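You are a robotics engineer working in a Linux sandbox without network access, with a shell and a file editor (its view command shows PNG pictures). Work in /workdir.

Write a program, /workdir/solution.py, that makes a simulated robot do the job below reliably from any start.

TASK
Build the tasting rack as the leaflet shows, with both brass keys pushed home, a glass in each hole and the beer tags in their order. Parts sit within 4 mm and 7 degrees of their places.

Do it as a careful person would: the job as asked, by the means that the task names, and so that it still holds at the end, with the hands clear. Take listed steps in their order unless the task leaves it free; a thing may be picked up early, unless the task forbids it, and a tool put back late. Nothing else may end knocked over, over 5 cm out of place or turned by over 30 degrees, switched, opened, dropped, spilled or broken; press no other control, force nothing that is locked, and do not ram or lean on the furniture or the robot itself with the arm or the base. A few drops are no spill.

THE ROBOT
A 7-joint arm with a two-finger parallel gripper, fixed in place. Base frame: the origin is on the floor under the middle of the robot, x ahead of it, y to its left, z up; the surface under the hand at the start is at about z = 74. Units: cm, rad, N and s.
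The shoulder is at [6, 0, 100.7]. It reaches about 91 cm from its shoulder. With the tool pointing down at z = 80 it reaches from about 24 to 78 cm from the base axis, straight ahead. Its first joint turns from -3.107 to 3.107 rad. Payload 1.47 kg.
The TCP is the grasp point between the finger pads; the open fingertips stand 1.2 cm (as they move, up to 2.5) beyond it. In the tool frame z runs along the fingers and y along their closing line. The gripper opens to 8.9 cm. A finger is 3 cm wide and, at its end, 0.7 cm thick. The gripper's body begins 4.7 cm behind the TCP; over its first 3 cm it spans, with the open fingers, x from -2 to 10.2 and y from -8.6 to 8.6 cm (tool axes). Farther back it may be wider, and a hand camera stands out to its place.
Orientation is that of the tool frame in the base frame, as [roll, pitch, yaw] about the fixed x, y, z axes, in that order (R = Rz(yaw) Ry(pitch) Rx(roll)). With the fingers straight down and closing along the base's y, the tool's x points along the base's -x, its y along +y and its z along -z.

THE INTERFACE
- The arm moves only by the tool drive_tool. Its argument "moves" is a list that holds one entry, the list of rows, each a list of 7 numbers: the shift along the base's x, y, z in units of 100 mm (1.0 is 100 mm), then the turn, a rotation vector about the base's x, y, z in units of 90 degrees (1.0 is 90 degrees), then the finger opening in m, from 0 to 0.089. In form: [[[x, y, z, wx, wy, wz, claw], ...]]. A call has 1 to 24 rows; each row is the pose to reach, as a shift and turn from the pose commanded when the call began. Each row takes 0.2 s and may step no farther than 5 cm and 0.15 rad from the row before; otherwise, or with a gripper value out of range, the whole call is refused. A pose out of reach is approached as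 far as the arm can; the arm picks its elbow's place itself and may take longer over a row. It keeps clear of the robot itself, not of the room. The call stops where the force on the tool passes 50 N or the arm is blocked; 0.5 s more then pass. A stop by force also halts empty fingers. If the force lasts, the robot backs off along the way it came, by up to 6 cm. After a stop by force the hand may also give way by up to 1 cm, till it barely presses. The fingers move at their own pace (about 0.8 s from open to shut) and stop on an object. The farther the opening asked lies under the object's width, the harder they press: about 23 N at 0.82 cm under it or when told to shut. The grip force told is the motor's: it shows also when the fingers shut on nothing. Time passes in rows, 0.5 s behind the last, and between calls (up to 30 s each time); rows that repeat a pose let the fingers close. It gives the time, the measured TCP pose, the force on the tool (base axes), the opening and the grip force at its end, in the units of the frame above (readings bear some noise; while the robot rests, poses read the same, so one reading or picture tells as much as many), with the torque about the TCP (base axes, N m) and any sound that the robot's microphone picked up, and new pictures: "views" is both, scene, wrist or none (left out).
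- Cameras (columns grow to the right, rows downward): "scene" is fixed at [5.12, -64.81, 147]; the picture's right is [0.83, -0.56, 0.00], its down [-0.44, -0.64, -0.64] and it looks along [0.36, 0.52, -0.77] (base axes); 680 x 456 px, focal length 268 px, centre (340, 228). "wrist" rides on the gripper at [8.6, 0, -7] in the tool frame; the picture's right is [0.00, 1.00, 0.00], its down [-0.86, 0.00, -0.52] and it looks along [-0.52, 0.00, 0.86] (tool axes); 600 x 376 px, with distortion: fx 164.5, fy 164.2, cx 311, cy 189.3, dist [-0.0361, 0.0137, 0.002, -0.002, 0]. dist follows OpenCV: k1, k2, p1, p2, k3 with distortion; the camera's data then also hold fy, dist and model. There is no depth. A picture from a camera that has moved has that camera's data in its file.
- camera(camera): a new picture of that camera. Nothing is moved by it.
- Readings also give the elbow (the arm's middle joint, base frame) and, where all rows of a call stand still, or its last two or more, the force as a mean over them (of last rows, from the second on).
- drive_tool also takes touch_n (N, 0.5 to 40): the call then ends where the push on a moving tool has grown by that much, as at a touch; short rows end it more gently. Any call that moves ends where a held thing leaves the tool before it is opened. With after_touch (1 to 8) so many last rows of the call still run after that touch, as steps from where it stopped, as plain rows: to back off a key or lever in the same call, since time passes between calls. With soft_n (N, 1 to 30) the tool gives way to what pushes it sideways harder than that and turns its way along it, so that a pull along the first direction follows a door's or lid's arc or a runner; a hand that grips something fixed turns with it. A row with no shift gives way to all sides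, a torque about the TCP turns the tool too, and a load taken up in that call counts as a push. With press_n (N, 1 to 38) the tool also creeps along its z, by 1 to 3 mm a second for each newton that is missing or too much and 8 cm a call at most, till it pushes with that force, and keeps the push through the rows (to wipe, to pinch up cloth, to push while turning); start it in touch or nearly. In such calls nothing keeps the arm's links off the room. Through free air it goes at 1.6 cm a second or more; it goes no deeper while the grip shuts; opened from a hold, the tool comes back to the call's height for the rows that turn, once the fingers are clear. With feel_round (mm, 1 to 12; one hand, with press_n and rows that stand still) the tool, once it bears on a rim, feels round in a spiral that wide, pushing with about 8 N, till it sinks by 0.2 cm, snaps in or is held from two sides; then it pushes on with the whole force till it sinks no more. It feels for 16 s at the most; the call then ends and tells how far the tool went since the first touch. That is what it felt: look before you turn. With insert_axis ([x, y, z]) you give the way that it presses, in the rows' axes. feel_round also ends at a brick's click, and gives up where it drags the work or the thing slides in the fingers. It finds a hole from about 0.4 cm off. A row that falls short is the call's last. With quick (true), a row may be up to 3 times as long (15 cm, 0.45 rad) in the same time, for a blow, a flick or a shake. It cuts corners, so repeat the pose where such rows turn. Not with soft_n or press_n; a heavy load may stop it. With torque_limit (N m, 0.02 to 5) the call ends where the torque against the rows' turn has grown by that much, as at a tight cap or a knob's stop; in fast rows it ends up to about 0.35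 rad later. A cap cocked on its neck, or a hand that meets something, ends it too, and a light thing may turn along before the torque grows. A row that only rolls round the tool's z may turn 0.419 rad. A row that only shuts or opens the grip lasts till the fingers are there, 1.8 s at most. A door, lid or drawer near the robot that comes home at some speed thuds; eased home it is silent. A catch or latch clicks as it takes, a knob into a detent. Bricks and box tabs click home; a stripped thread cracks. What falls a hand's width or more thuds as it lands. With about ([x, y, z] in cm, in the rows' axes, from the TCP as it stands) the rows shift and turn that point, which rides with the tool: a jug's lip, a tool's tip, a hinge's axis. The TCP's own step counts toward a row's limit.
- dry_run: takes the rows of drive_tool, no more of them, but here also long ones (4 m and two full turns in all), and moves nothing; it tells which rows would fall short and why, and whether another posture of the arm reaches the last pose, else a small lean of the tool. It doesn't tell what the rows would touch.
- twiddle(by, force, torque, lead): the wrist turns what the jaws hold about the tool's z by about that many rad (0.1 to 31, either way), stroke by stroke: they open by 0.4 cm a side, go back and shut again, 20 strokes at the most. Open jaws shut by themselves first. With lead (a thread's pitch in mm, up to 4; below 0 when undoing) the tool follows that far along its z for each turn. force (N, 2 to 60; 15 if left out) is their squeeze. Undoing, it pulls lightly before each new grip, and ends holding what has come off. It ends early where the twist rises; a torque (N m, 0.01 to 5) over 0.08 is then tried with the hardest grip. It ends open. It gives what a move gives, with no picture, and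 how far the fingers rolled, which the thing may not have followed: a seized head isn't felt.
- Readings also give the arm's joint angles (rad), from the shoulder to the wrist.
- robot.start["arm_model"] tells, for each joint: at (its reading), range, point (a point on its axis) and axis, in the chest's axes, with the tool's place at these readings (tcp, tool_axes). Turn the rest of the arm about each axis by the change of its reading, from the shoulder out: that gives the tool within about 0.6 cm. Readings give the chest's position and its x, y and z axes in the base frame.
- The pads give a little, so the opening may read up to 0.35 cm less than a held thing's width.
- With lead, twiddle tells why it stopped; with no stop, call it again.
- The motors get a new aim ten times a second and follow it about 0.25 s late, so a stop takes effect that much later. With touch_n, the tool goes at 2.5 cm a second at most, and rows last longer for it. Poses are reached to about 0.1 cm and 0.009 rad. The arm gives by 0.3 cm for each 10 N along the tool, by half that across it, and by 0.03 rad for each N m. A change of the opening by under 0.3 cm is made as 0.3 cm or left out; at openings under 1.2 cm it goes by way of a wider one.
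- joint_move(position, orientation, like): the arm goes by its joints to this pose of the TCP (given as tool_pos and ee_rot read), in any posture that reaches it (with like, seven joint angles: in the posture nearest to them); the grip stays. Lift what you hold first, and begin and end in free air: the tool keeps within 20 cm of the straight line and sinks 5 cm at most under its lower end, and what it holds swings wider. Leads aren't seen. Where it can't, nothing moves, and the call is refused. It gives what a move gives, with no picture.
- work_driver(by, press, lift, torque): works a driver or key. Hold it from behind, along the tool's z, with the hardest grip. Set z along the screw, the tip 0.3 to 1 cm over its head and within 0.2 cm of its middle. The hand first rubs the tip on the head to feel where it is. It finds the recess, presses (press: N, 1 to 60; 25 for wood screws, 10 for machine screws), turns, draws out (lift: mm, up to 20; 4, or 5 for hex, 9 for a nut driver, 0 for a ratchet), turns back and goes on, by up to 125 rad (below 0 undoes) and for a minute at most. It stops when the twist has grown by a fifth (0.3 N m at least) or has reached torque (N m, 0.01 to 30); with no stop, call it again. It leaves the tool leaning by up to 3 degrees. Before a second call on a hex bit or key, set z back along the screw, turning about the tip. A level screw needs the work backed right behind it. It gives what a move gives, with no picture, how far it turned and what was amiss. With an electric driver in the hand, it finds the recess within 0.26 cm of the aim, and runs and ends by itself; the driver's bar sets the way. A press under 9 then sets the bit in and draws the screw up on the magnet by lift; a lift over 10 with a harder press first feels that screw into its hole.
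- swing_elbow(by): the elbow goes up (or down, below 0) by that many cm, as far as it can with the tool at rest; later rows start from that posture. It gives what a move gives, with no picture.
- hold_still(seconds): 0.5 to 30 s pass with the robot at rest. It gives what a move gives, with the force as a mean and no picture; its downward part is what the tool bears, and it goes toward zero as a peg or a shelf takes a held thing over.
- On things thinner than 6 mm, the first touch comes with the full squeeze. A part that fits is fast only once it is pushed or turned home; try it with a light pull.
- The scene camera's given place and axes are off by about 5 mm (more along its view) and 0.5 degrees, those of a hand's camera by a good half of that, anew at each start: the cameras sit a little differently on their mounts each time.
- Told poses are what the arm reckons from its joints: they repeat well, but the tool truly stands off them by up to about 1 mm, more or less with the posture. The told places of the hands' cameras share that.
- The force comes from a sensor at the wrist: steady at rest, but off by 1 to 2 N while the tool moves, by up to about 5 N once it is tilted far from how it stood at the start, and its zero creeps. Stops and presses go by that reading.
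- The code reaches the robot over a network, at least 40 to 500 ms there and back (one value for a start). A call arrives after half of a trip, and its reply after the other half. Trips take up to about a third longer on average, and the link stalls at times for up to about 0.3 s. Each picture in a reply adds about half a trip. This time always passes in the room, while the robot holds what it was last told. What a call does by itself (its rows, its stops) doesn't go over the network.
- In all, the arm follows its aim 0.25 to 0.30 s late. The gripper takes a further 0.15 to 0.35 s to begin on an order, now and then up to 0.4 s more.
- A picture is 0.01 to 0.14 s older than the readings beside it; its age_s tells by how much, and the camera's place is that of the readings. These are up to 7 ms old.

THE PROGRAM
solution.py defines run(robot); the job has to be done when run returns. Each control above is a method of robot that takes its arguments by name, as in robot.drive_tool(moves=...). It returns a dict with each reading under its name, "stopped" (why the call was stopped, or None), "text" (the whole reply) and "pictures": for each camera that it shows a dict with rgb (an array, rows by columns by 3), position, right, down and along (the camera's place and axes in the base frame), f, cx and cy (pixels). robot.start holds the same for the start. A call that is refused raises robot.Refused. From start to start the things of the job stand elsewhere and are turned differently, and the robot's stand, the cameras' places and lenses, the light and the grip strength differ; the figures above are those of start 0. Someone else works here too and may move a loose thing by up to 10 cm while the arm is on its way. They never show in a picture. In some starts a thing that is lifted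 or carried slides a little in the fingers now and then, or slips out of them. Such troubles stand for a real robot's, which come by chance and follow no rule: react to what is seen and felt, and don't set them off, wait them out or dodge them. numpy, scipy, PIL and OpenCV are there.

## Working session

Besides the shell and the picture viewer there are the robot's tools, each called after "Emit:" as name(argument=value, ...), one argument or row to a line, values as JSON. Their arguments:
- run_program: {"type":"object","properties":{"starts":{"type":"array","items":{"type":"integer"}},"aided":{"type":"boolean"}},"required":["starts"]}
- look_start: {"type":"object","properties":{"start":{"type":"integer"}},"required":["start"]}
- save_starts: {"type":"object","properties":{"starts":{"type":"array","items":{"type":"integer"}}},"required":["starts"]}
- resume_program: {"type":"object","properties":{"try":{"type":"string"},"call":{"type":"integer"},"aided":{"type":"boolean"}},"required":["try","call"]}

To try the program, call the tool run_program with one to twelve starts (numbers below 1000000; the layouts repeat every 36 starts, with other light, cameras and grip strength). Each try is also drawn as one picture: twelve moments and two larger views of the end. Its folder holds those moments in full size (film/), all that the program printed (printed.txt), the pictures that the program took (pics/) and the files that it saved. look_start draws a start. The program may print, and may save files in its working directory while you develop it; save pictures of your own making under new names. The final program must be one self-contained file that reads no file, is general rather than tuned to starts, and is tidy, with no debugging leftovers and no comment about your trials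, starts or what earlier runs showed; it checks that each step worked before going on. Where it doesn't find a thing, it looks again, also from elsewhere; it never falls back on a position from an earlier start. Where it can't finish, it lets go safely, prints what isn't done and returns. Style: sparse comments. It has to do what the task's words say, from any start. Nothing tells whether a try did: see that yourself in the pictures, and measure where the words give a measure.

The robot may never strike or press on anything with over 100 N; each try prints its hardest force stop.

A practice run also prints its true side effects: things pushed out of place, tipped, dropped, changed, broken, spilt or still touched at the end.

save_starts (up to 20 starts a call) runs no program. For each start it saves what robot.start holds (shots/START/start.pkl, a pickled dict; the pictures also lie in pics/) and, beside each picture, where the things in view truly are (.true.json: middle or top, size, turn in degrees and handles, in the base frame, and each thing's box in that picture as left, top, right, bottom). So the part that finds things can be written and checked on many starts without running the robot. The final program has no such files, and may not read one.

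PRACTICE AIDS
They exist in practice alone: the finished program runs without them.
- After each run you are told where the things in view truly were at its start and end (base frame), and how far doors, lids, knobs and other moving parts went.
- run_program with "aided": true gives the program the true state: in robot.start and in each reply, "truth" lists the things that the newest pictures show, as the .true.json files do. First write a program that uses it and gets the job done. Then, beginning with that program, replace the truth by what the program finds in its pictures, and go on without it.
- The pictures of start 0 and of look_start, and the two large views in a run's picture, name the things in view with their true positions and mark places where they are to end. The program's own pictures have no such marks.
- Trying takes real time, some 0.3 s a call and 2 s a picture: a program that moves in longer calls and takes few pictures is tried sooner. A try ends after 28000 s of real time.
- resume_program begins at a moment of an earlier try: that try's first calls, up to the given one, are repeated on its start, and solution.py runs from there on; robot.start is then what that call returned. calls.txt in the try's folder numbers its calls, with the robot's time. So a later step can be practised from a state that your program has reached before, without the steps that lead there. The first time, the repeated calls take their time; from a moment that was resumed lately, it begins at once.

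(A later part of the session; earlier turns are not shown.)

```bash
cd /workdir && sed -n 1,250p src/i_build.py
```

```text
class Hold:
    """A way to grip a part: its width, where and how deep the pads bite, and how low the tips may go."""

    def __init__(self, width, heading, bite, depth, floor, turns, corner=0.0, cost=0.0, slack=0.35, loose=1.2):
        self.width, self.heading, self.bite, self.depth, self.floor = width, heading, bite, depth, floor
        self.corner, self.cost, self.slack = corner, cost, slack
        self.turns = [flat(0, 0, 0, 2 * np.pi * k / turns) for k in range(turns)]
        self.open, self.loose = round(width + 1.65 + slack, 1), round(width + loose, 1)

    def tool(self, lean):
        """The tool's pose in the part's frame."""
        back = (self.corner * np.clip(lean / 0.5, -1, 1), 0, self.depth - tip_depth(self.width))
        T = downward(self.bite, self.heading, lean) @ frame(back)
        return shifted(T, Z * max(0, self.floor - apply(T, hand_points(self.width))[:, 2].min()))


HOLDS = {LEG: [Hold(1.2, np.pi / 2, (0, 0, 6.0), 1.6, 4.2, 2), Hold(3.0, 0, (0, 0, 6.0), 1.4, 4.2, 2, cost=1.0)],
         TAG: [Hold(0.7, 0, (0, 0, 3.2), 1.3, 1.7, 2), Hold(4.6, np.pi / 2, (0, 0, 3.7), 0.5, 2.0, 2, cost=1.5, loose=0.7)],
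         DECK: [Hold(6.0, 0, (0, 0, -0.45), 0.5, -0.95, 2)],
         KEY: [Hold(1.4, heading, (1.05, 0, 1.25), 0.9, 0.35, 1, 0.7) for heading in (0, np.pi)],
         GLASS: [Hold(5.2, 0, (0, 0, GLASS_HEIGHT), 2.0, 0, 24)]}
KEY_TOP_HOLDS = [Hold(1.6, heading, (1.05, 0, 1.5), 0.6, 1.0, 1, 0.9, 0.5 + 0.5 * abs(np.sin(2 * heading)), 0.6, 1.6)
                 for heading in degrees(0, 360, 22.5)]
LEANS = [0] + [s * a for a in (0.15, 0.3, 0.45, 0.6, 0.72, 0.85) for s in (1, -1)] + [0.95, 1.05]
ENTRY = {LEG: 1.05, TAG: 1.1, DECK: 3.75, GLASS: 5.0}
HOVER, KEY_HANDOVER = 4.5, 1.05
Grip = collections.namedtuple("Grip", "merit thing hold tool pick_turn put_turn")


class Hand:
    """Looks, travels, picks up and lets go."""

    def __init__(self, robot):
        self.arm, self.table = Arm(robot), Table()
        self.planner = Planner(self.arm.joints)
        self.mount, self.tint, self.in_hand, self.grip = np.eye(4), None, None, None

    def look(self):
        view = self.arm.picture()
        view.pose = view.told @ self.mount
        if self.tint is None:
            self.tint = table_tint([view])
        view.tint = tints(view.rgb) - self.tint
        return view

    def lookout(self, bearing, distance, height, lean, roll=0.0):
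        return self.planner.join(np.array([bearing, distance, height, roll, 0, -lean]))

    def head_for(self, goal, opening=None):
        """Follows a free way; tells whether the arm got to the goal."""
        arm, points = self.arm, hand_points(round(max(self.arm.width, opening or 0), 1))
        if self.table.held:
            points = np.vstack([points, apply(self.in_hand, self.table.held.shape.skin)])
        poses = self.planner.route(arm.aim, goal, Cloud(points), Obstacles(self.table.others()))
        if poses is None:
            raise Trouble("there is no free way for the hand")
        arm.drive(poses + [goal], opening)
        log("travel", len(poses), self.planner.split(goal), arm.angles, arm.stopped)
        self.check_hold()
        if arm.stopped and "force" in arm.stopped:
            raise Trouble("the arm was stopped on its way")
        return np.dot(gap(arm.tool, goal), (1, 10)) < 0.8

    def travel(self, goal, opening=None):
        """Goes to a pose; where the joints have wound up, they are first unwound high above the table."""
        arm = self.arm
        if abs(arm.angles[2]) > 0.5 and not self.table.held:
            arm.raise_elbow()
        if self.head_for(goal, opening) and (self.table.held or abs(arm.angles[4]) < 1.8):
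            return
        high = self.lookout(arm.joints.bearing(goal[:3, 3]), 38, 112, 0)
        self.head_for(high)
        log("unwind", arm.angles)
        if not (arm.tool[2, 3] > 106 and arm.settle(high) and self.head_for(goal, opening)):
            raise Trouble("the arm does not get there")

    def check_hold(self):
        thing = self.table.held
        if thing and self.arm.width < 0.5 * self.grip.hold.width:
            self.table.held = None
            raise Trouble(f"the {thing.name} slipped out of the fingers")

    def merit(self, T, opening, obstacles):
        """How good a pose is for gripping or letting go; -inf where it won't do."""
        above = T @ frame(-Z * HOVER)
        if not all(self.planner.reaches(P) for P in (T, above, shifted(T, Z * 2))):
            return -np.inf
        room = min(obstacles.clearance(P, hand_cloud(opening), 1.5) for P in (T, above))
        stretch = self.arm.joints.stretch(T)
        if room < 0.15:
            return -np.inf
        return room - 0.1 * abs(self.planner.split(T)[3]) - 0.4 * max(0, stretch - 63, 18 - stretch)

    def plan_grip(self, thing, goals, holds=None, among=None, least=-np.inf):
        """The best grip that serves both for picking the part and for setting it down at one of the goals."""
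        things, best = Obstacles(among or self.table.others(thing)), None
        for lean, hold in itertools.product(LEANS, holds or HOLDS[thing.shape]):
            cost = 3 * abs(lean) + hold.cost
            if least > 3 - cost:
                continue
            G = hold.tool(lean)
            picks = np.array([self.merit(thing.pose @ S @ G, hold.open, things) for S in hold.turns])
            if picks.max() + 1.5 - cost <= least:
                continue
            for goal in goals:
                puts = np.array([self.merit(goal @ S @ G, hold.loose, things) for S in hold.turns])
                merits = picks[:, None] + puts - cost - 0.5 * (len(picks) == 2) * (1 - np.eye(len(picks)))
                i, k = np.unravel_index(merits.argmax(), merits.shape)
                if merits[i, k] > least:
                    least = merits[i, k]
                    best = Grip(least, thing, hold, G, hold.turns[i], inv(goals[0]) @ goal @ hold.turns[k])
        return best

    def sight(self, thing, view):
        """Finds a part exactly, from just above it."""
        table = self.table
        if thing.shape is GLASS:
            score, pose = rim_near(view, thing.pose)
            log("rim", score, (pose - thing.pose)[:3, 3])
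            thing.pose = pose if score > 0.5 else thing.pose
            return score > 0.5
        if thing.base is table.block:
            return (table.track(table.block, [view], table.group(table.block), spread=NEARLY) and
                    table.track(thing, [view], least=10, spread=(.07, .07, .01, 1e-4, 1e-4, .01), reaches=(2, 1.5, 1.5)))
        return table.track(thing, [view], share=0.7, least=15, spread=(.3, .3, 1e-3, 1e-4, 1e-4, .1))

    def watch_glasses(self, view):
        """Makes sure that the loose glasses in sight still stand where they did."""
        table = self.table
        for glass in table.glasses:
            if glass.base is None and glass is not table.held:
                rim = apply(glass.pose, GLASS.P)
                ahead = rim.mean(0) - view.pose[:3, 3]
                seen = view.at(rim, view.tint)[1] & ~hidden(apply(inv(view.pose), rim), solids_in(view, table.opaque(), 0.3))
                if seen.mean() > 0.9 and norm(ahead) < 40 and unit(ahead)[2] < -0.3:
                    log("watch", rim_near(view, glass.pose)[0], norm(ahead), unit(ahead)[2])
                    if rim_near(view, glass.pose)[0] < 0.25:
                        raise Trouble("a glass has been moved")

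    def pick(self, grip):
        arm, thing, self.grip = self.arm, grip.thing, grip
        log("pick", thing.name, thing.pos, grip.merit, self.planner.split(thing.pose @ grip.pick_turn @ grip.tool))
        thing.pose = thing.pose @ grip.pick_turn
        hover = thing.pose @ grip.tool @ frame(-Z * HOVER)
        if thing.shape is not GLASS and any(t.base is None and norm(t.pos - thing.pos) < 22 for t in self.table.glasses):
            self.travel(self.planner.pulled_in(self.planner.split(shifted(hover, Z * 8))), grip.hold.open)
            self.watch_glasses(self.look())
        self.travel(hover, grip.hold.open)
        view = self.look()
        self.watch_glasses(view)
        if not self.sight(thing, view):
            raise Trouble(f"the {thing.name} is no longer where it was")
        T = thing.pose @ grip.tool
        arm.move(T @ frame(-Z * (HOVER - 0.5)))
        if not arm.move(T, step=0.5, touch_n=6):
            raise Trouble(f"the fingers met something above the {thing.name}")
        arm.grip(0)
        log("grip", arm.width, arm.force)
        if abs(arm.width - grip.hold.width) > grip.hold.slack:
            arm.grip(grip.hold.open)
            raise Trouble(f"the {thing.name} was not gripped properly")
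        self.in_hand, self.table.held = inv(grip.tool), thing
        arm.shift(Z * 2, step=0.5)
        log("lift", arm.width, arm.force, arm.stopped)
        self.check_hold()

    def inspect(self, view):
        """Measures how the part really sits in the fingers."""
        thing = self.table.held
        if thing.shape is GLASS:
            log("dump", "inhand", thing.name, view.pose, self.arm.tool, self.in_hand, self.arm.width)
            return
        held = inv(view.pose) @ self.arm.tool
        log("dump", "inhand", thing.name, view.pose, self.arm.tool, self.in_hand, self.arm.width)
        fit = Fit([Sight(view, thing.shape, lambda x: held @ nudge(x) @ self.in_hand, masked=thing.shape is DECK)],
                  (0.1, 0.05, 0.05, 0.005, 0.01, 0.005), (3, 2, 1.5, 1.5))
        log("inhand", thing.name, fit.x, fit.share, fit.matches)
        self.in_hand = nudge(fit.x) @ self.in_hand

    def release(self):
        arm, thing = self.arm, self.table.held
        thing.pose, thing.base, self.table.held = arm.tool @ self.in_hand, None, None
        arm.grip(self.grip.hold.loose)
        return thing

    def back_off(self):
        self.arm.move(self.arm.aim @ frame(-Z * HOVER), step=1.5)

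    def set_down(self, pose):
        """Stands the held part on the table."""
        T = pose @ inv(self.in_hand)
        self.travel(shifted(T, Z * 2))
        self.arm.move(shifted(T, -Z * 0.6), step=0.2, touch_n=3)
        self.check_hold()
        thing = self.release()
        thing.pose = pose
        self.back_off()
        if thing.shape is KEY:
            score, pose = key_at([self.look()], thing.pos, self.table.opaque(thing))
            log("set down", score, gap(pose, thing.pose))
            thing.pose = pose if score > 0.45 else thing.pose


class Builder(Hand):
    """The steps of the leaflet."""

    def survey(self):
        """Finds everything that is still needed, looking from more places while something is missing."""
        table, joints, first = self.table, self.arm.joints, self.table.top is None
        views = []
        if table.paddle.pose is None:
            for bearing in (np.clip(joints.bearing(self.arm.tool[:3, 3]), -0.3, 0.3), 0.7, -0.7):
                self.arm.settle(self.lookout(bearing, 42, 108, 0.5))
                views.append(self.look())
                if table.choose(table.paddle, views, [p for _, p in spot_paddle(views)]):
                    break
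        if table.paddle.pose is None:
            raise Trouble("the paddle was not found")
        bearing, missing = joints.bearing(table.paddle.pos), []
        for tour in (((-0.5, 54, 0.45), (-0.8, 42, 0.1), (0, 38, 0.3), (0.6, 48, 0.35)),
                     ((0.9, 40, 0.1), (0.2, 58, 0.4), (-0.3, 36, 0), (-0.9, 58, 0.3), (-1.3, 42, 0.2))):
            for turned, out, lean in tour:
                self.travel(self.lookout(bearing + turned, out, 106, lean), MAX_WIDTH)
                views.append(self.look())
            missing = self.find_all(views, first)
            if not missing:
                return table.map_top(views) if first else None
        raise Trouble("not found: " + ", ".join(missing))

    def find_all(self, views, first):
        table, joints = self.table, self.arm.joints

        def find(thing, spot):
            known = [] if thing.pose is None else [thing.pose]
            return thing.base or table.choose(thing, views, known) or table.choose(thing, views, [p for _, p in spot(views)])

        if first:
            self.calibrate(views, [table.paddle])
        spots = ((table.paddle, spot_paddle), (table.deck, spot_deck), (table.leaflet, spot_leaflet))
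        missing = [thing.name for thing, spot in spots if not find(thing, spot)]
        if missing:
            return missing
        if first:
            close = []
            for roll in (-1.9, 0, 1.9):
                self.travel(self.lookout(joints.bearing(table.paddle.pos), joints.distance(table.paddle.pos) - 6, 91, 0, roll))
                close.append(self.look())
            self.calibrate(views + close, [table.paddle, table.deck])
```

```bash
cd /workdir && sed -n 250,480p src/i_build.py; cat devlog.py dev.py show.py
```

```text
            self.calibrate(views + close, [table.paddle, table.deck])
            table.track(table.leaflet, views)
        return ["block"] * (not table.find_block(views)) + ["a glass or key"] * (not table.find_loose(views))

    def calibrate(self, views, flats):
        """Finds how the camera really sits on the hand, together with the places of flat things on the table."""
        def pose(x, k):
            return flats[k].pose @ flat(x[7 + 3 * k], x[8 + 3 * k], x[6], x[9 + 3 * k])

        fit = Fit([Sight(v, thing.shape, lambda x, v=v, k=k: inv(v.told @ nudge(x)) @ pose(x, k))
                   for v in views for k, thing in enumerate(flats)],
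                  [0.3] * 3 + [0.008] * 3 + [0.05] + [1, 1, 0.1] * len(flats), (7, 6, 4, 3, 2, 1.5, 1.5),
                  np.r_[self.mount[:3, 3], turn_of(self.mount), np.zeros(1 + 3 * len(flats))])
        log("calibrate", fit.x, fit.share)
        self.mount = nudge(fit.x)
        for k, thing in enumerate(flats):
            thing.pose = pose(fit.x, k)
        for view in views:
            view.pose = view.told @ self.mount

    def follow_rack(self, view, shape):
        """Updates the rack's pose by the pieces that matter for a part of this shape."""
        table = self.table
        by = [table.paddle] + [t for t in table.legs + [table.deck] * (shape is not TAG) if t.base is table.paddle]
        extra = solids_of(table.held.shape, inv(view.pose) @ self.arm.tool @ self.in_hand, 0.1) if table.held else []
        if not table.track(table.paddle, [view], by, 0.5, 10, spread=NEARLY, extra=extra):
            raise Trouble("the rack is not where it was")

    def insert(self, place):
        """Lowers the held part into its place, which is given in the paddle's frame."""
        arm, table, shape = self.arm, self.table, self.table.held.shape
        entry = ENTRY[shape]

        def seat():
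            return table.paddle.pose @ place @ inv(self.in_hand)

        aside = -6.5 * table.paddle.pose[:3, 1] * np.sign(table.paddle.pose[:3, 1] @ table.paddle.pos) * (shape is DECK)
        self.travel(shifted(seat(), Z * (entry + 1.8) + aside))
        view = self.look()
        self.inspect(view)
        self.follow_rack(view, shape)
        T = seat()
        arm.move(shifted(T, Z * (entry + 0.9)), step=2, wait=1)
        arm.move(shifted(T, -Z * 0.4), step=0.25, touch_n=4)
        log("left", (arm.tool - T)[:3, 3], arm.force, arm.stopped and arm.stopped[:30])
        self.check_hold()
        slid = 0.65 if entry < 2 else 1.2
        if (arm.tool - T)[2, 3] > slid:
            arm.drive([arm.aim] * 4, press_n=8, feel_round=3)
            log("feel", (arm.tool - T)[:3, 3], arm.force, arm.reply["text"][-200:])
            arm.move(shifted(arm.aim, -Z * ((arm.tool - T)[2, 3] + 0.4)), step=0.25, touch_n=4)
            self.check_hold()
        if (arm.tool - T)[2, 3] > slid:
            arm.shift(Z * (entry + 1), step=0.5)
            raise Trouble(f"the {table.held.name} does not go in")
        thing = self.release()
        self.back_off()
        self.confirm(thing, place)

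    def confirm(self, thing, place):
        """Checks by a picture that a part sits in its place."""
        table, view = self.table, self.look()
        thing.pose, thing.base = table.paddle.pose @ place, table.paddle
        self.follow_rack(view, thing.shape)
        wanted = thing.pose
        if thing.shape is GLASS:
            seen = self.sight(thing, view)
        else:
            seen = table.track(thing, [view], least=10, share=0.5, spread=(.1, .1, .05, .01, .01, .01), reaches=(3, 2, 1.5))
        log("confirm", thing.name, seen, gap(thing.pose, wanted))
        if not seen or gap(thing.pose, wanted)[0] > 0.35:
            thing.base = None
            raise Trouble(f"the {thing.name} does not sit in its place")

    def insert_key(self, place):
        """Slides the key part way in along the deck, lets go, and pushes it home with shut fingers."""
        arm, table = self.arm, self.table

        def key_at_gap(out, up=0.0):
            return table.paddle.pose @ place @ frame((out, 0, up)) @ inv(self.in_hand)

        self.travel(key_at_gap(2.6, 1.8))
        view = self.look()
        self.inspect(view)
        self.follow_rack(view, KEY)
        arm.move(key_at_gap(2.5, 0.9))
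        arm.move(key_at_gap(2.5, -0.3), step=0.08, touch_n=2)
        up = np.clip((arm.tool - key_at_gap(2.5))[2, 3], -0.15, 0.8) + 0.06
        log("deck felt", up, arm.stopped and arm.stopped[:30])
        self.check_hold()
        went = arm.move(key_at_gap(KEY_HANDOVER, up), step=0.1, touch_n=4)
        log("slide", went, (inv(table.paddle.pose @ place) @ arm.tool @ self.in_hand)[:3, 3])
        if not went and (inv(table.paddle.pose @ place) @ arm.tool @ self.in_hand)[0, 3] > 1.4:
            arm.move(key_at_gap(2.6, up + 0.2), step=0.5)
            arm.shift(Z * 1.5)
            raise Trouble("the key does not go in")
        key = self.release()
        self.push_home(key, place)

    def push_home(self, key, place):
        arm, home = self.arm, self.table.paddle.pose @ place
        out = home[:3, 0]
        hold = min(HOLDS[KEY], key=lambda h: gap(home @ h.tool(0), arm.aim)[1])
        pusher = shifted(home @ hold.tool(0), out * 2.1)
        arm.shift(out * 3, step=1)
        arm.move(shifted(pusher, out * 1.7), opening=0, wait=3)
        arm.move(pusher, step=0.1, touch_n=3)
        short = (arm.tool - pusher)[:3, 3] @ out
        log("home", short, arm.force, arm.stopped and arm.stopped[:30])
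        arm.shift(out * 1.0, opening=3.0)
        self.back_off()
        self.confirm(key, place)

    def plan_move(self, thing, among=None):
        """A grip and a free spot for setting a key or a glass down elsewhere."""
        holds = HOLDS[thing.shape] + KEY_TOP_HOLDS * (thing.shape is KEY)
        for spot in self.table.free_spots(thing.pos, thing):
            goals = [flat(*spot, yaw) for yaw in degrees(0, 360, 30 if thing.shape is KEY else 360)]
            grip = self.plan_grip(thing, goals, holds, among)
            if grip:
                return grip, goals[0] @ grip.put_turn

    def relay(self, thing):
        """Sets a key or a glass down where there is room for the hand."""
        move = self.plan_move(thing)
        if move is None:
            raise Trouble(f"a {thing.name} cannot be reached")
        self.pick(move[0])
        self.set_down(move[1])

    def free_key(self, key):
        """Clears glasses out of the hand's way, one by one, till the key can be gripped."""
        table = self.table
        for _ in table.glasses:
            if self.plan_move(key):
                return
            glasses = sorted((t for t in table.glasses if t.base is None), key=lambda t: norm(t.pos - key.pos))
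            if not self.plan_move(key, table.others(key, *glasses)):
                raise Trouble("a key cannot be reached")
            self.relay(next((t for t in glasses[:3] if self.plan_move(key, table.others(key, t))), glasses[0]))

    def ready_keys(self):
        """Moves the keys that the hand could not take once the legs and the deck stand."""
        table = self.table
        fixed = [table.paddle, table.leaflet] + [Thing("", shape, table.paddle.pose @ place) for shape, place in
                                                 [(DECK, DECK_PLACE)] + [(LEG, place) for place in LEG_PLACES]]
        for key in table.keys:
            move = self.plan_move(key, fixed)
            if not move or move[0].merit < 0:
                if self.plan_move(key, fixed[:2]) and (not move or self.plan_move(key, fixed[:2])[0].merit > move[0].merit + 0.5):
                    self.free_key(key)
                    self.relay(key)

    def fill(self, place, things):
        """Puts one of the things into the place."""
        table, shape = self.table, things[0].shape
        goal = table.paddle.pose @ place @ frame(X * KEY_HANDOVER * (shape is KEY))
        loose = sorted((t for t in things if t.base is not table.paddle), key=lambda t: -self.arm.joints.distance(t.pos))

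        def first_grip(**options):
            return next(filter(None, (self.plan_grip(t, [goal], **options) for t in loose)), None)

        if shape is KEY and not first_grip(least=0.3):
            self.free_key(loose[-1])
            if not first_grip(least=0.3):
                self.relay(loose[-1])
        grip = first_grip(least=0.3) or first_grip()
        if grip is None:
            raise Trouble(f"the {loose[0].name} cannot be gripped")
        self.pick(grip)
        (self.insert_key if shape is KEY else self.insert)(place @ grip.put_turn)

    def put_away(self):
        """Stands the held part on the table, so that it can be gripped afresh."""
        thing, grip = self.table.held, self.grip
        things = Obstacles(self.table.others())
        for spot in self.table.free_spots(self.arm.tool[:3, 3]):
            poses = [flat(*spot - Z * thing.shape.skin[:, 2].min(), yaw) for yaw in degrees(0, 360, 30)]
            merits = [self.merit(pose @ grip.tool, grip.hold.loose, things) + min(3, things.nearest(apply(pose, thing.shape.skin)).min())
                      for pose in poses]
            if max(merits) > 2:
                return self.set_down(poses[np.argmax(merits)])
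        raise Trouble(f"there is no room to set the {thing.name} down")

    def recover(self):
        if self.table.held:
            return self.put_away()
        self.back_off()
        self.survey()

    def persist(self, step, *arguments):
        for _ in range(2):
            try:
                return step(*arguments)
            except Trouble as trouble:
                log("TROUBLE", trouble, self.arm.stopped)
                self.recover()
        step(*arguments)

    def build(self):
        table = self.table
        self.survey()
        self.persist(self.ready_keys)
        steps = [(place, table.legs) for place in LEG_PLACES] + [(DECK_PLACE, [table.deck])]
        steps += [(place, table.keys) for place in KEY_PLACES]
        steps += [(frame((x, TAG_Y, -1.1)), [tag]) for x, tag in zip(PLACES_X, table.tags)]
        steps += [(frame((x, ROW_Y, 0)), table.glasses) for x in PLACES_X]
        for place, things in steps:
            self.persist(self.fill, place, things)
        self.travel(self.lookout(self.arm.joints.bearing(table.paddle.pos), self.arm.joints.distance(table.paddle.pos) - 8, 102, 0.3))
        self.look()


LEG_PLACES, DECK_PLACE = [frame((x, ROW_Y, 0)) for x in (-LEG_X, LEG_X)], frame((0, ROW_Y, 5))
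KEY_PLACES = [flat(-17.65, ROW_Y, 5, np.pi), flat(17.65, ROW_Y, 5, 0)]


def run(robot):
    builder = Builder(robot)
    try:
        builder.build()
    except (Trouble, robot.Refused) as trouble:
        log("GAVE UP", trouble)
        print("Not done:", trouble)


class Logged:
    def __init__(self, robot):
        import time
        self.r, self.start, self.Refused, self.log, self.n = robot, robot.start, robot.Refused, [], 0
        self.f = open("log.pkl", "wb")
        self.put("start", {}, robot.start, 0)

    def put(self, name, kw, out, dt):
        import pickle
        pickle.dump((self.n, name, kw, out, dt), self.f)
        self.f.flush()

    def __getattr__(self, name):
        import time
        def call(**kw):
            t = time.time()
            out = getattr(self.r, name)(**kw)
            self.n += 1
            self.put(name, kw, out, time.time() - t)
            return out
        return call


LOG = {}


def log(*a):
    if a[0] == "dump":
        import pickle
        with open("dumps.pkl", "ab") as f:
            return pickle.dump((LOG["robot"].n,) + a[1:], f)
    if "f" not in LOG:
        LOG["f"] = open("notes.txt", "w")
    with np.printoptions(precision=3, suppress=True, linewidth=200):
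        print(LOG["robot"].n if "robot" in LOG else 0, *[round(x, 3) if isinstance(x, float) else x for x in a], file=LOG["f"], flush=True)


_run = run


def run(robot):
    robot = Logged(robot); LOG["robot"] = robot
    _run(robot)
import json,pickle,glob,os,sys
for _f in ('a_base','b_parts','c_fit','c2_shapes','d_kin','e_arm','f_find','g_plan','h_table','i_build'):
    exec(open(f'/workdir/src/{_f}.py').read())
def loadpic(path):
    c=json.load(open(path+'.json')); c['rgb']=cv2.imread(path+'.png')[:,:,::-1].copy(); return c
def draw(fit,zoom=3,crop=True,only=None):
    ims={}
    for s,idx,uv,n,off,w in fit.detail:
        if id(s.view) not in ims:
            im=s.view.rgb[:,:,::-1].astype(np.uint8).copy()
            cs,_=cv2.findContours(1-s.view.free,cv2.RETR_LIST,cv2.CHAIN_APPROX_NONE); cv2.drawContours(im,cs,-1,(255,0,255),1)
            ims[id(s.view)]=[cv2.resize(im,None,fx=zoom,fy=zoom,interpolation=cv2.INTER_CUBIC),[]]
        im,pts=ims[id(s.view)]
        for p,o,ww in zip(uv,off,w):
            q=(p+.5)*zoom-.5; pts.append(q)
            cv2.circle(im,tuple(np.round(q*16).astype(int)),12,(0,255,0) if abs(o)<.7 and ww>.1 else (0,0,255),-1,cv2.LINE_AA,4)
    out=[]
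    for im,pts in ims.values():
        if crop:
            lo=np.maximum(np.min(pts,0)-15*zoom,0).astype(int); hi=(np.max(pts,0)+15*zoom).astype(int); im=im[lo[1]:hi[1],lo[0]:hi[0]]
        out.append(im)
    return out
def sheet(ims,path='v/a.png',W=1900):
    rows=[];cur=[];w=0
    for im in ims:
        im=im[:,:W]
        if w+im.shape[1]>W: rows.append(cur);cur=[];w=0
        cur.append(im);w+=im.shape[1]
    rows.append(cur)
    R=[]
    for r in rows:
        h=max(i.shape[0] for i in r); x=np.hstack([np.pad(i,((0,h-i.shape[0]),(0,0),(0,0))) for i in r]); R.append(x)
    W=max(x.shape[1] for x in R)
    cv2.imwrite('/workdir/'+path,np.vstack([np.pad(x,((0,0),(0,W-x.shape[1]),(0,0))) for x in R]))
np.set_printoptions(precision=3,suppress=True,linewidth=170)
def readlog(d):
    out=[]
    with open(glob.glob(f'/workdir/runs/{d}*/log.pkl')[0],'rb') as f:
        while True:
            try: out.append(pickle.load(f))
            except Exception: return out
def tool_of(o): return frame(o['tool_pos'],Rotation.from_euler('xyz',o['ee_rot']).as_matrix())
def readlog(d):
    out=[]
    p=f'/workdir/runs/{d}/log.pkl'
    if not os.path.exists(p): p=sorted(glob.glob(f'/workdir/runs/{d}*/log.pkl'))[0]
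    with open(p,'rb') as f:
        while True:
            try: out.append(pickle.load(f))
            except Exception: return out
def pics_of(L,cam='wrist'): return {n:o['pictures'][cam] for n,name,kw,o,dt in L if isinstance(o,dict) and cam in (o.get('pictures') or {})}
def bgr(p,z=1,box=None):
    im=np.array(p['rgb'] if isinstance(p,dict) else p.rgb)[:,:,::-1].astype(np.uint8)
    if box: im=im[box[1]:box[3],box[0]:box[2]]
    return cv2.resize(im,None,fx=z,fy=z,interpolation=cv2.INTER_CUBIC)
def label(im,t):
    im=im.copy(); cv2.putText(im,str(t),(4,16),0,.55,(0,0,255),2); return im
def dimfit(items,x0,spread,reaches=(4,3,2,1.5,1.5,1.2)):
    """items: (view, shape_fn(x), place(x), solids(x), masked)"""
    x=np.array(x0,float); x0=x.copy(); prior=1/np.array(spread,float)**2
    for reach in reaches:
        J,r,w,det=[],[],[],[]; cache={}
        def sh(fn,k):
            if (fn,k) not in cache: cache[fn,k]=fn(x+(np.eye(len(x))[k]*1e-5 if k>=0 else 0))
            return cache[fn,k]
        for v,fn,pl,so,ma in items:
            s=sh(fn,-1); T=pl(x); idx,uv,n=visible_edges(v,s,T,so(x),ma)
            if not len(idx): continue
            off,con=seek_edges(v,uv,n,reach); jac=np.zeros((len(idx),len(x)))
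            for k in range(len(x)):
                s2=sh(fn,k)
                if len(s2.P)!=len(s.P): s2=s
                jac[:,k]=((v.pixels(apply(pl(x+np.eye(len(x))[k]*1e-5),s2.P[idx]))-uv)*n).sum(1)/1e-5
            J.append(jac); r.append(off); w.append(np.clip((con-.5)/2,0,1)); det.append((Sight(v,s,None),idx,uv,n,off,w[-1]))
        J,r,w=np.vstack(J),np.concatenate(r),np.concatenate(w); dx=np.zeros(len(x))
        for sc in np.geomspace(reach,max(.35,reach/5),6):
            W=w/(1+((r-J@dx)/sc)**2)**2; H=(J.T*W)@J+np.diag(prior); dx=np.linalg.solve(H,(J.T*W)@r-prior*(x-x0))
        x=x+dx
    class F: pass
    f=F(); f.x=x; f.detail=det; f.error=np.sqrt(np.diag(np.linalg.inv(H))); f.share=((np.abs(r-J@dx)<.7)&(w>.1)).mean(); return f
def calib(V,Tp,Td):
    mk=lambda v,T,o:(lambda x: inv(v.told@nudge(x[:6]))@T@flat(x[o],x[o+1],x[6],x[o+2]))
    S=[Sight(v,PADDLE,mk(v,Tp,7)) for v in V]+[Sight(v,DECK,mk(v,Td,10)) for v in V]
    f=Fit(S,[.3]*3+[.008]*3+[.05]+[1,1,.1]*2,reaches=(5,4,3,2,1.5,1.5))
    for v in V: v.pose=v.told@nudge(f.x[:6])
    return f
def tr(L,name): return [t for t in L[0][3]['truth'] if t['name']==name]
def tpose(t,z,dx=0): return flat(t['centre'][0],t['centre'][1],z,np.radians(t['yaw']))@frame((dx,0,0))
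def survey(s):
    L=readlog(f'008_start{s}'); V=[View(p,8.89) for p in pics_of(L).values()]
    from tab import truth
    T=truth(s)
    for t in L[0][3]['truth']:
        if not any(np.allclose(t['centre'],u['centre'],atol=.15) for u in T.get(t['name'],[])): T.setdefault(t['name'],[]).append(t)
    calib(V,tpose(T['flight paddle'][0],76.1,-3.3),tpose(T['glass deck'][0],75.2))
    return L,V,T
def cached():
    D=pickle.load(open('/workdir/survey.pkl','rb')); out={}
    base=pics_of(readlog('008_start0'))[2]
    for s,(V,T) in D.items():
        W=[]
        for rgb,told,pose in V:
            v=View(dict(base,rgb=rgb),8.89); v.told,v.pose=told,pose; W.append(v)
        t0=table_tint(W[1:3])
        for v in W: v.tint=tints(v.rgb)-t0
        out[s]=(W,T)
    return out
def log(*a): pass
exec(open('dev.py').read())
def show(run,a,b,names=(),text=False):
    L=readlog(run); P=None; last={}
    for n,name,kw,o,dt in L:
        if not isinstance(o,dict): continue
        for t in o.get('truth',[]):
            if t['name']=='flight paddle': P=tpose(t,76.1,-3.3)
        s=[]
        for t in o.get('truth',[]):
            if any(x in t['name'] for x in names):
                k=(t['name'],tuple(t['centre']),t['yaw'],t['tilt'])
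                if k not in last: s.append('%s %s y%.0f t%.0f'%(t['name'].split()[-1],t['centre'],t['yaw'],t['tilt'])); last[k]=1
        if a<=n<=b and name=='camera': print(n,'cam',s or '')
        elif a<=n<=b:
            opt={k:v for k,v in kw.items() if k not in('moves','like','position','orientation','camera')}
            print(n,name[:5],len(kw['moves'][0]) if 'moves' in kw else '',opt or '','t%.0f'%o['time_s'],o['tool_pos'],o['ee_rot'],'F',o['wrist_force'],'w',o['gripper_width'],(o['stopped'] or '')[:90],s or '',o.get('sound') or '')
            if text: print('    ',o['joint angles'],o['text'].split('\n')[-1][:300])
if __name__=='__main__': show(sys.argv[1],int(sys.argv[2]),int(sys.argv[3]),sys.argv[4].split(',') if len(sys.argv)>4 else (),len(sys.argv)>5)
```

```bash
cd /workdir && ls runs | tail -30 && ls runs/012_start39 runs/012_start39/film && for s in 39 51 59 42 46 47; do echo == $s; grep -n -E "TROUBLE|GAVE|feel|left|inhand" runs/012_start$s/notes.txt | cut -c1-200 | head -30; done; cat q3.py
```

```text
008_start29
008_start5
008_start6
008_start9
009_start0
009_start9
010_start0
010_start1
010_start4
010_start9
011_start1
011_start13
011_start15
011_start18
011_start23
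011_start4
011_start5
011_start9
012_start38
012_start39
012_start42
012_start43
012_start44
012_start46
012_start47
012_start48
012_start49
012_start51
012_start59
012_start60
runs/012_start39:
calls.txt
dumps.pkl
film
film.png
log.pkl
notes.txt
pics
printed.txt
solution.py

runs/012_start39/film:
00_0s.png
01_30s.png
02_41s.png
03_66s.png
04_84s.png
05_103s.png
06_116s.png
07_142s.png
08_170s.png
09_200s.png
10_234s.png
11_275s.png
== 39
27:25 inhand leg [-0.041 -0.003 -0.001 -0.    -0.002  0.   ] 0.916 87
29:27 left [ 0.025  0.083 -0.046] [ 0.  -0.2  0.5] stopped in row 10: the force o
40:39 inhand leg [-0.03  -0.003  0.002  0.001 -0.002 -0.   ] 0.958 91
42:41 left [-0.07   0.037 -0.009] [-0.1 -0.3  0.7] stopped in row 10: the force o
54:56 inhand deck [-0.031  0.002 -0.026 -0.001  0.001  0.   ] 0.886 117
56:58 left [ 0.105 -0.024  0.054] [-0.2  0.   0.8] stopped in row 21: the force o
67:72 inhand key [-0.037 -0.004 -0.004 -0.    -0.002 -0.   ] 0.991 105
81:91 lift 0.0 [-0.1  0.2  0.2] stopped in row 4: the held thing left the tool; the commanded pose is now the measured one
82:91 TROUBLE the key slipped out of the fingers stopped in row 4: the held thing left the tool; the commanded pose is now the measured one
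100:107 TROUBLE the key is no longer where it was None
119:123 GAVE UP the key is no longer where it was
== 51
28:26 inhand leg [-0.047  0.015  0.002 -0.001 -0.002  0.   ] 0.862 81
30:28 left [ 0.015 -0.011  0.093] [-0.2 -0.1  0.6] stopped in row 10: the force o
41:39 inhand leg [-0.044  0.008  0.003 -0.    -0.003  0.   ] 0.915 86
43:41 left [ 0.02  -0.027  0.846] [-0.8 -1.2  0.8] stopped in row 7: the force on
44:42 feel [-0.34  -0.197 -0.074] [ 2.6 -2.4  8.9] 's z of: [3.665, -3.142]
59:57 inhand deck [ 0.044  0.004 -0.031 -0.    -0.007  0.001] 0.913 115
61:59 left [ 0.032  0.025 -0.022] [0.4 0.  0.4] stopped in row 21: the force o
73:73 travel 20 [ 0.04  49.056 79.658 -0.04  -0.     0.15 ] [ 0.436  0.396 -0.4    2.11   0.476  0.632  1.745] stopped in row 5: the held thing left the tool; the commanded pose is now the measured on
74:73 TROUBLE the key slipped out of the fingers stopped in row 5: the held thing left the tool; the commanded pose is now the measured one
88:88 TROUBLE the key is no longer where it was None
102:103 GAVE UP the key is no longer where it was
== 59
25:25 inhand leg [ 0.021  0.017  0.002  0.001  0.001 -0.   ] 0.874 83
27:27 left [-0.043 -0.     0.012] [-0.2  0.1  0.8] stopped in row 10: the force o
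38:39 inhand leg [-0.017  0.019  0.001  0.    -0.001 -0.   ] 0.884 84
40:41 left [ 0.088 -0.041  0.096] [-0.1  0.2  0.8] stopped in row 10: the force o
50:53 inhand deck [-0.014  0.027 -0.038 -0.001 -0.     0.001] 0.832 104
52:55 left [ 0.057 -0.039 -0.009] [0.  0.5 0.8] stopped in row 21: the force o
64:71 inhand key [-0.048  0.002 -0.01  -0.     0.001  0.   ] 0.774 72
82:92 travel 6 [-1.138 68.803 79.794  0.222 -0.    -0.45 ] [-1.058  0.77  -0.052  1.578  0.482  0.412 -0.759] stopped in row 5: the held thing left the tool; the commanded pose is now the measured one
83:92 TROUBLE the key slipped out of the fingers stopped in row 5: the held thing left the tool; the commanded pose is now the measured one
99:106 TROUBLE the key is no longer where it was None
115:120 GAVE UP the key is no longer where it was
== 42
30:28 inhand leg [-0.025  0.024 -0.001  0.001  0.    -0.   ] 0.895 85
32:30 left [ 0.021 -0.031 -0.045] [-0.4  0.2  0.1] stopped in row 10: the force o
43:41 inhand leg [-0.021  0.019 -0.    -0.001 -0.     0.   ] 0.642 61
45:43 left [-0.017  0.002  2.016] [ 0.3 -0.4  0.1] stopped in row 2: the force on
46:44 feel [-0.137 -0.028  1.686] [ 1.8 -0.3  8.1] ol's z of: [3.84, -2.967]
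50:46 TROUBLE the leg does not go in None
58:58 travel 20 [ 0.408 65.165 85.855  0.473 -0.    -0.   ] [ 0.435 -0.014  0.641  2.295  0.012  0.857  0.051] stopped in row 7: the held thing left the tool; the commanded pose is now the measured on
59:58 TROUBLE the leg slipped out of the fingers stopped in row 7: the held thing left the tool; the commanded pose is now the measured one
74:71 GAVE UP the leg is no longer where it was
== 46
29:29 inhand leg [-0.006  0.029  0.005  0.001 -0.001  0.   ] 0.832 79
31:31 left [0.048 0.057 1.023] [0.  0.4 0.4] stopped in row 6: the force on
32:32 feel [0.228 0.027 0.893] [-0.7  1.8  4.3]  the tool's z of: [2.967, -3.84]
36:34 TROUBLE the leg does not go in None
45:46 travel 13 [ 1.032 53.372 85.838 -0.187  0.    -0.   ] [ 1.045  0.541  0.433  1.492 -0.241  1.154  0.977] stopped in row 4: the held thing left the tool; the commanded pose is now the measured on
46:46 TROUBLE the leg slipped out of the fingers stopped in row 4: the held thing left the tool; the commanded pose is now the measured one
65:57 GAVE UP the leg is no longer where it was
== 47
27:25 inhand leg [-0.026  0.027  0.001 -0.003 -0.001  0.001] 0.737 70
29:27 left [-0.012 -0.004  1.083] [-0.7 -0.7  0.1] stopped in row 5: the force on
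30:28 feel [ 0.058 -0.164  0.893] [-0.4  2.2  5.3] ut the tool's z of: [2.793, -4.189]
34:30 TROUBLE the leg does not go in None
43:42 inhand leg [-0.012  0.018  0.007  0.001 -0.001 -0.   ] 0.937 89
45:44 left [0.026 0.012 0.012] [-0.2 -0.3  0.5] stopped in row 10: the force o
55:55 inhand leg [-0.01   0.013  0.004  0.001 -0.001 -0.   ] 0.884 84
57:57 left [ 0.025 -0.016  0.01 ] [ 0.2 -0.5  0.8] stopped in row 10: the force o
66:67 travel 29 [ 0.07  37.458 87.825 -1.633 -0.     0.   ] [ 0.302 -0.628 -0.257  2.759 -0.18   1.002 -1.326] stopped in row 4: the held thing left the tool; the commanded pose is now the measured on
67:67 TROUBLE the deck slipped out of the fingers stopped in row 4: the held thing left the tool; the commanded pose is now the measured one
83:85 inhand deck [-0.033  0.022 -0.022 -0.    -0.    -0.002] 0.863 107
85:87 left [ 0.056  0.024 -0.065] [-0.2 -0.3  0.6] stopped in row 21: the force o
96:102 inhand key [-0.015 -0.002  0.01  -0.     0.001 -0.   ] 0.774 72
125:137 inhand key [-0.019 -0.004 -0.    -0.    -0.001  0.001] 0.821 87
140:155 inhand pilsner tag [-0.093  0.022 -0.001 -0.001 -0.011 -0.   ] 0.968 149
142:157 left [0.092 0.035 1.083] [ 0.6 -0.3  0. ] stopped in row 6: the force on
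143:158 feel [-0.218  0.005 -0.137] [ 0.3 -0.3  0.5] n: [-0.01, 0.01, 100.7]
156:170 inhand wheat tag [ 0.017  0.019  0.001 -0.    -0.001  0.001] 0.859 110
158:172 left [ 0.013  0.024 -0.089] [ 0.4 -0.4  0.3] stopped in row 10: the force o
169:183 inhand pale ale tag [ 0.019  0.02   0.004 -0.001 -0.002  0.001] 0.766 98
171:185 left [-0.083  0.025 -0.149] [ 0.1 -0.2  0.5] stopped in row 10: the force o
182:196 inhand amber tag [ 0.013  0.02   0.004  0.    -0.     0.001] 0.766 98
184:198 left [ 0.014  0.043 -0.115] [ 0.6 -0.2 -0.1] stopped in row 10: the force o
195:209 inhand stout tag [0.063 0.015 0.014 0.    0.002 0.001] 0.602 77
197:211 left [ 0.078 -0.062  1.571] [ 0.2 -0.3  0.3] stopped in row 4: the force on
198:212 feel [-0.022  0.188  0.371] [ 0.  -0.6  0.2] n: [-0.01, 0.01, 100.7]
213:227 left [ 0.08   0.077 -0.071] [-0.2 -0.4 -0.2] stopped in row 2: the force on
225:242 left [ 0.031 -0.003 -0.01 ] [ 0.1 -0.8  0. ] stopped in row 2: the force on
237:257 left [0.031 0.032 0.002] [ 0.4 -0.2 -0.3] stopped in row 2: the force on
250:271 left [ 0.079 -0.05  -0.007] [ 0.3 -0.4 -0.2] stopped in row 2: the force on
exec(open('dev.py').read())
# truth of the held thing in the tool frame, over each carry
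def carry(run,verbose=True):
    L=readlog(run); held=None; out=[]
    for n,name,kw,o,dt in L:
        if 'tool_pos' not in o or 'truth' not in o: continue
        T=tool_of(o)
        holding=o['grip_force']>5 and o['gripper_width']>.4
        parts=[t for t in o['truth'] if t['name'] not in('flight paddle','leaflet','slotted block')]
        if not parts: continue
        t=min(parts,key=lambda t:norm(np.array(t['centre'])-T[:3,3]-2*T[:3,2]))
        rel=T[:3,:3].T@(np.array(t['centre'])-T[:3,3])
        if o['stopped'] and 'left the tool' in o['stopped']:
            w=[x for x in o['truth'] if x['name']==held[0]]; w=min(w,key=lambda t:norm(np.array(t['centre'][:2])-T[:2,3]))
            out.append(f"{n} SLIP {held[0]} {o['stopped'][:17]} after {o['time_s']-held[3]:.1f}s from {held[4]} tool {T[:3,3].round(0)} -> {w['centre']} tilt {w['tilt']} {o.get('sound')}"); held=None; continue
        if not holding: held=None; continue
        if held is None: held=[t['name'],rel,t['tilt'],o['time_s'],T[:3,3].round(0)]; continue
        if t['name']==held[0] and (norm(rel-held[1])>.22 or abs(t['tilt']-held[2])>2):
            out.append(f"{n} slide {t['name']} {'feel ' if 'feel_round' in kw else 'touch ' if 'touch_n' in kw else ''}{(rel-held[1]).round(1)} tilt {t['tilt']} after {o['time_s']-held[3]:.1f}s"); held[1],held[2]=rel,t['tilt']
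    return out
if __name__=='__main__':
  for r in sys.argv[1:]:
    for d in sorted(glob.glob(f'runs/{r}*')):
        print(d); [print('   ',x) for x in carry(d[5:])]
```

```bash
cd /workdir && python3 show.py 012_start46 22 48 leg t | cut -c1-420; python3 q3.py 012_start46 012_start47 012_start42
```

```text
22 drive 19  t55 [23.8, 66.16, 87.11] [3.14, 0.002, 0.499] F [0.0, -0.1, 0.2] w 3.17   
     [1.127, 0.911, 0.344, 1.0, -0.281, 1.274, 0.929] chest axes: [[1.0, 0.0, 0.0], [0.0, 1.0, 0.0], [0.0, 0.0, 1.0]]
23 cam 
24 drive 1  t57 [23.65, 66.15, 86.54] [3.14, 0.003, 0.499] F [-0.1, 0.1, -0.1] w 3.17   
     [1.127, 0.915, 0.344, 1.009, -0.283, 1.262, 0.932] chest axes: [[1.0, 0.0, 0.0], [0.0, 1.0, 0.0], [0.0, 0.0, 1.0]]
25 drive 8 {'touch_n': 6} t60 [23.62, 66.09, 82.53] [3.14, 0.003, 0.499] F [0.0, 0.2, 0.0] w 3.17   
     [1.124, 0.948, 0.333, 1.068, -0.291, 1.173, 0.941] chest axes: [[1.0, 0.0, 0.0], [0.0, 1.0, 0.0], [0.0, 0.0, 1.0]]
26 drive 1  t61 [23.61, 66.1, 82.54] [3.14, 0.003, 0.499] F [0.1, 0.1, 0.2] w 1.22  ['leg [23.7, 66.1, 78.9] y-61 t0'] 
     [1.124, 0.946, 0.333, 1.068, -0.291, 1.173, 0.941] chest axes: [[1.0, 0.0, 0.0], [0.0, 1.0, 0.0], [0.0, 0.0, 1.0]]
27 drive 4  t63 [23.61, 66.12, 84.52] [3.14, 0.003, 0.499] F [-0.2, 0.1, -0.4] w 1.22  ['leg [23.8, 66.2, 80.9] y-61 t0'] 
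     [1.126, 0.927, 0.337, 1.045, -0.284, 1.213, 0.935] chest axes: [[1.0, 0.0, 0.0], [0.0, 1.0, 0.0], [0.0, 0.0, 1.0]]
28 drive 13  t66 [33.26, 45.78, 85.9] [3.138, 0.002, 0.845] F [0.2, 0.1, -0.6] w 1.22  ['leg [33.4, 45.8, 82.3] y-42 t0'] 
     [0.668, 0.358, 0.398, 1.934, -0.182, 0.887, 0.316] chest axes: [[1.0, 0.0, 0.0], [0.0, 1.0, 0.0], [0.0, 0.0, 1.0]]
29 cam 
30 drive 2  t68 [33.32, 45.89, 84.96] [-3.14, -0.007, 0.845] F [0.2, 0.2, -0.3] w 1.22  ['leg [33.4, 46.0, 81.3] y-42 t1'] 
     [0.668, 0.372, 0.396, 1.948, -0.187, 0.85, 0.319] chest axes: [[1.0, 0.0, 0.0], [0.0, 1.0, 0.0], [0.0, 0.0, 1.0]]
31 drive 10 {'touch_n': 4} t70 [33.38, 45.87, 84.05] [-3.14, -0.007, 0.845] F [0.0, 0.4, 0.4] w 1.22 stopped in row 6: the force on the tool changed by as much as was asked; the commanded pos ['leg [33.5, 46.0, 80.4] y-42 t1'] 
     [0.672, 0.387, 0.391, 1.953, -0.197, 0.831, 0.325] stopped in row 6: the force on the tool changed by as much as was asked; the commanded pose now lies on the row's line, as far along as the tool got
32 drive 4 {'press_n': 8, 'feel_round': 3} t87 [33.56, 45.84, 83.92] [-3.134, -0.014, 0.846] F [-0.7, 1.8, 4.3] w 1.22  ['leg [33.7, 46.0, 80.4] y-41 t3'] 
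     [0.663, 0.387, 0.393, 1.962, -0.194, 0.813, 0.314] chest axes: [[1.0, 0.0, 0.0001], [0.0, 1.0, 0.0], [-0.0001, 0.0, 1.0]]
33 drive 6 {'touch_n': 4} t89 [33.56, 45.81, 83.94] [-3.134, -0.011, 0.834] F [-1.3, 1.8, 0.4] w 1.22 stopped in row 2: the force on the tool changed by as much as was asked; the commanded pos ['leg [33.7, 45.9, 80.4] y-42 t3'] 
     [0.667, 0.389, 0.391, 1.958, -0.192, 0.82, 0.325] stopped in row 2: the force on the tool changed by as much as was asked; the commanded pose now lies on the row's line, as far along as the tool got
34 drive 5  t91 [33.57, 45.55, 85.99] [-3.138, -0.003, 0.825] F [0.2, 0.1, -0.8] w 1.22  ['leg [33.7, 45.7, 82.4] y-43 t2'] 
     [0.658, 0.353, 0.398, 1.941, -0.171, 0.876, 0.319] chest axes: [[1.0, 0.0, 0.0], [0.0, 1.0, 0.0], [0.0, 0.0, 1.0]]
35 drive 16  t95 [0.93, 48.69, 83.94] [3.135, 0.011, 1.554] F [0.6, 0.4, 0.1] w 1.22  ['leg [1.0, 48.8, 80.4] y-1 t1'] 
     [1.012, 0.316, 0.691, 2.117, -0.284, 0.81, 0.328] chest axes: [[1.0, 0.0, 0.0], [0.0, 1.0, 0.0], [0.0, 0.0, 1.0]]
36 drive 13 {'touch_n': 3} t98 [1.02, 48.73, 81.93] [3.135, 0.012, 1.552] F [0.0, 0.0, 0.3] w 1.22 stopped in row 12: the force on the tool changed by as much as was asked; the commanded po ['leg [1.0, 48.8, 78.4] y-1 t1'] 
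     [1.031, 0.361, 0.667, 2.128, -0.328, 0.766, 0.356] stopped in row 12: the force on the tool changed by as much as was asked; the commanded pose now lies on the row's line, as far along as the tool got
37 drive 1  t100 [1.02, 48.73, 81.93] [3.135, 0.012, 1.552] F [0.0, 0.0, -0.3] w 2.43  ['leg [1.1, 48.9, 78.3] y-1 t0'] 
     [1.03, 0.361, 0.667, 2.128, -0.328, 0.766, 0.356] chest axes: [[1.0, 0.0, 0.0], [0.0, 1.0, 0.0], [0.0, 0.0, 1.0]]
38 drive 4  t102 [0.96, 48.65, 86.41] [3.135, 0.011, 1.552] F [0.2, 0.2, -0.3] w 2.43   
     [0.99, 0.264, 0.717, 2.1, -0.232, 0.867, 0.291] chest axes: [[1.0, 0.0, 0.0], [0.0, 1.0, 0.0], [0.0, 0.0, 1.0]]
39 swing  {'by': 30} t103 [0.95, 48.67, 86.39] [3.135, 0.012, 1.552] F [0.1, 0.2, -0.3] w 2.43   
     [0.99, 0.265, 0.717, 2.098, -0.234, 0.869, 0.291] chest axes: [[1.0, 0.0, 0.0], [0.0, 1.0, 0.0], [0.0, 0.0, 1.0]]
40 drive 13  t106 [14.96, 61.03, 86.95] [3.133, 0.014, 0.484] F [0.3, 0.1, 0.1] w 3.23   
     [1.107, 0.639, 0.419, 1.485, -0.271, 1.091, 1.1] chest axes: [[1.0, 0.0, 0.0], [0.0, 1.0, 0.0], [0.0, 0.0, 1.0]]
41 cam 
42 drive 1  t108 [14.88, 61.33, 86.61] [-3.14, -0.005, 0.501] F [0.2, 0.1, 0.0] w 3.23   
     [1.11, 0.637, 0.419, 1.501, -0.286, 1.058, 1.093] chest axes: [[1.0, 0.0, 0.0], [0.0, 1.0, 0.0], [0.0, 0.0, 1.0]]
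43 drive 9 {'touch_n': 6} t110 [14.88, 61.33, 82.48] [-3.14, -0.005, 0.501] F [0.0, 0.4, -0.1] w 3.23   
     [1.119, 0.691, 0.4, 1.536, -0.309, 0.972, 1.108] chest axes: [[1.0, 0.0, 0.0], [0.0, 1.0, 0.0], [0.0, 0.0, 1.0]]
44 drive 1  t112 [14.87, 61.33, 82.51] [-3.14, -0.005, 0.501] F [0.1, 0.3, -0.1] w 1.22  ['leg [15.0, 61.3, 78.9] y-61 t0'] 
     [1.119, 0.691, 0.4, 1.536, -0.309, 0.972, 1.108] chest axes: [[1.0, 0.0, 0.0], [0.0, 1.0, 0.0], [0.0, 0.0, 1.0]]
45 drive 4  t114 [14.85, 61.29, 84.54] [-3.14, -0.005, 0.501] F [0.2, 0.3, -0.6] w 1.22  ['leg [14.9, 61.3, 80.9] y-61 t0'] 
     [1.115, 0.661, 0.408, 1.522, -0.295, 1.014, 1.101] chest axes: [[1.0, 0.0, 0.0], [0.0, 1.0, 0.0], [0.0, 0.0, 1.0]]
46 drive 14  t116 [17.82, 59.69, 91.91] [-3.14, -0.005, 0.541] F [0.2, 0.1, 0.2] w 0.0 stopped in row 4: the held thing left the tool; the commanded pose is now the measured one ['leg [16.1, 59.3, 76.2] y75 t90'] 
     [1.045, 0.541, 0.433, 1.492, -0.241, 1.154, 0.977] stopped in row 4: the held thing left the tool; the commanded pose is now the measured one
47 drive 4  t117 [17.81, 59.64, 96.4] [-3.14, -0.006, 0.544] F [0.1, 0.2, -0.6] w 0.0   
     [1.049, 0.513, 0.442, 1.407, -0.223, 1.267, 0.963] chest axes: [[1.0, 0.0, 0.0], [0.0, 1.0, 0.0], [0.0, 0.0, 1.0]]
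48 drive 23  t123 [58.95, 10.57, 106.06] [-3.136, -0.452, 0.197] F [-1.3, 0.1, -1.3] w 8.9   
     [0.257, -0.12, -0.058, 2.07, -0.003, 0.738, 0.0] chest axes: [[1.0, -0.0001, 0.0], [0.0001, 1.0, 0.0], [0.0, 0.0, 1.0]]
runs/012_start46
    32 slide rack leg feel [ 0.1 -0.  -0.1] tilt 3 after 26.3s
    46 SLIP rack leg stopped in row 4: after 3.5s from [15. 61. 83.] tool [18. 60. 92.] -> [16.1, 59.3, 76.2] tilt 90 None
runs/012_start47
    24 slide rack leg [0.1 0.1 1. ] tilt 1 after 4.5s
    67 SLIP glass deck stopped in row 4: after 3.1s from [34.  1. 76.] tool [34.  1. 91.] -> [34.4, 1.1, 74.6] tilt 0 None
    121 slide brass key [-0.2 -0.1  0.2] tilt 3 after 6.5s
    208 slide stout tag [0.1 0.1 0.5] tilt 0 after 7.0s
runs/012_start42
    39 slide rack leg [0.1 0.  2.1] tilt 0 after 1.4s
    44 slide rack leg feel [-0.  -0.  -0.3] tilt 1 after 27.4s
    58 SLIP rack leg stopped in row 7: after 3.4s from [18. 36. 82.] tool [27. 38. 89.] -> [20.1, 36.7, 78.3] tilt 1 None
```

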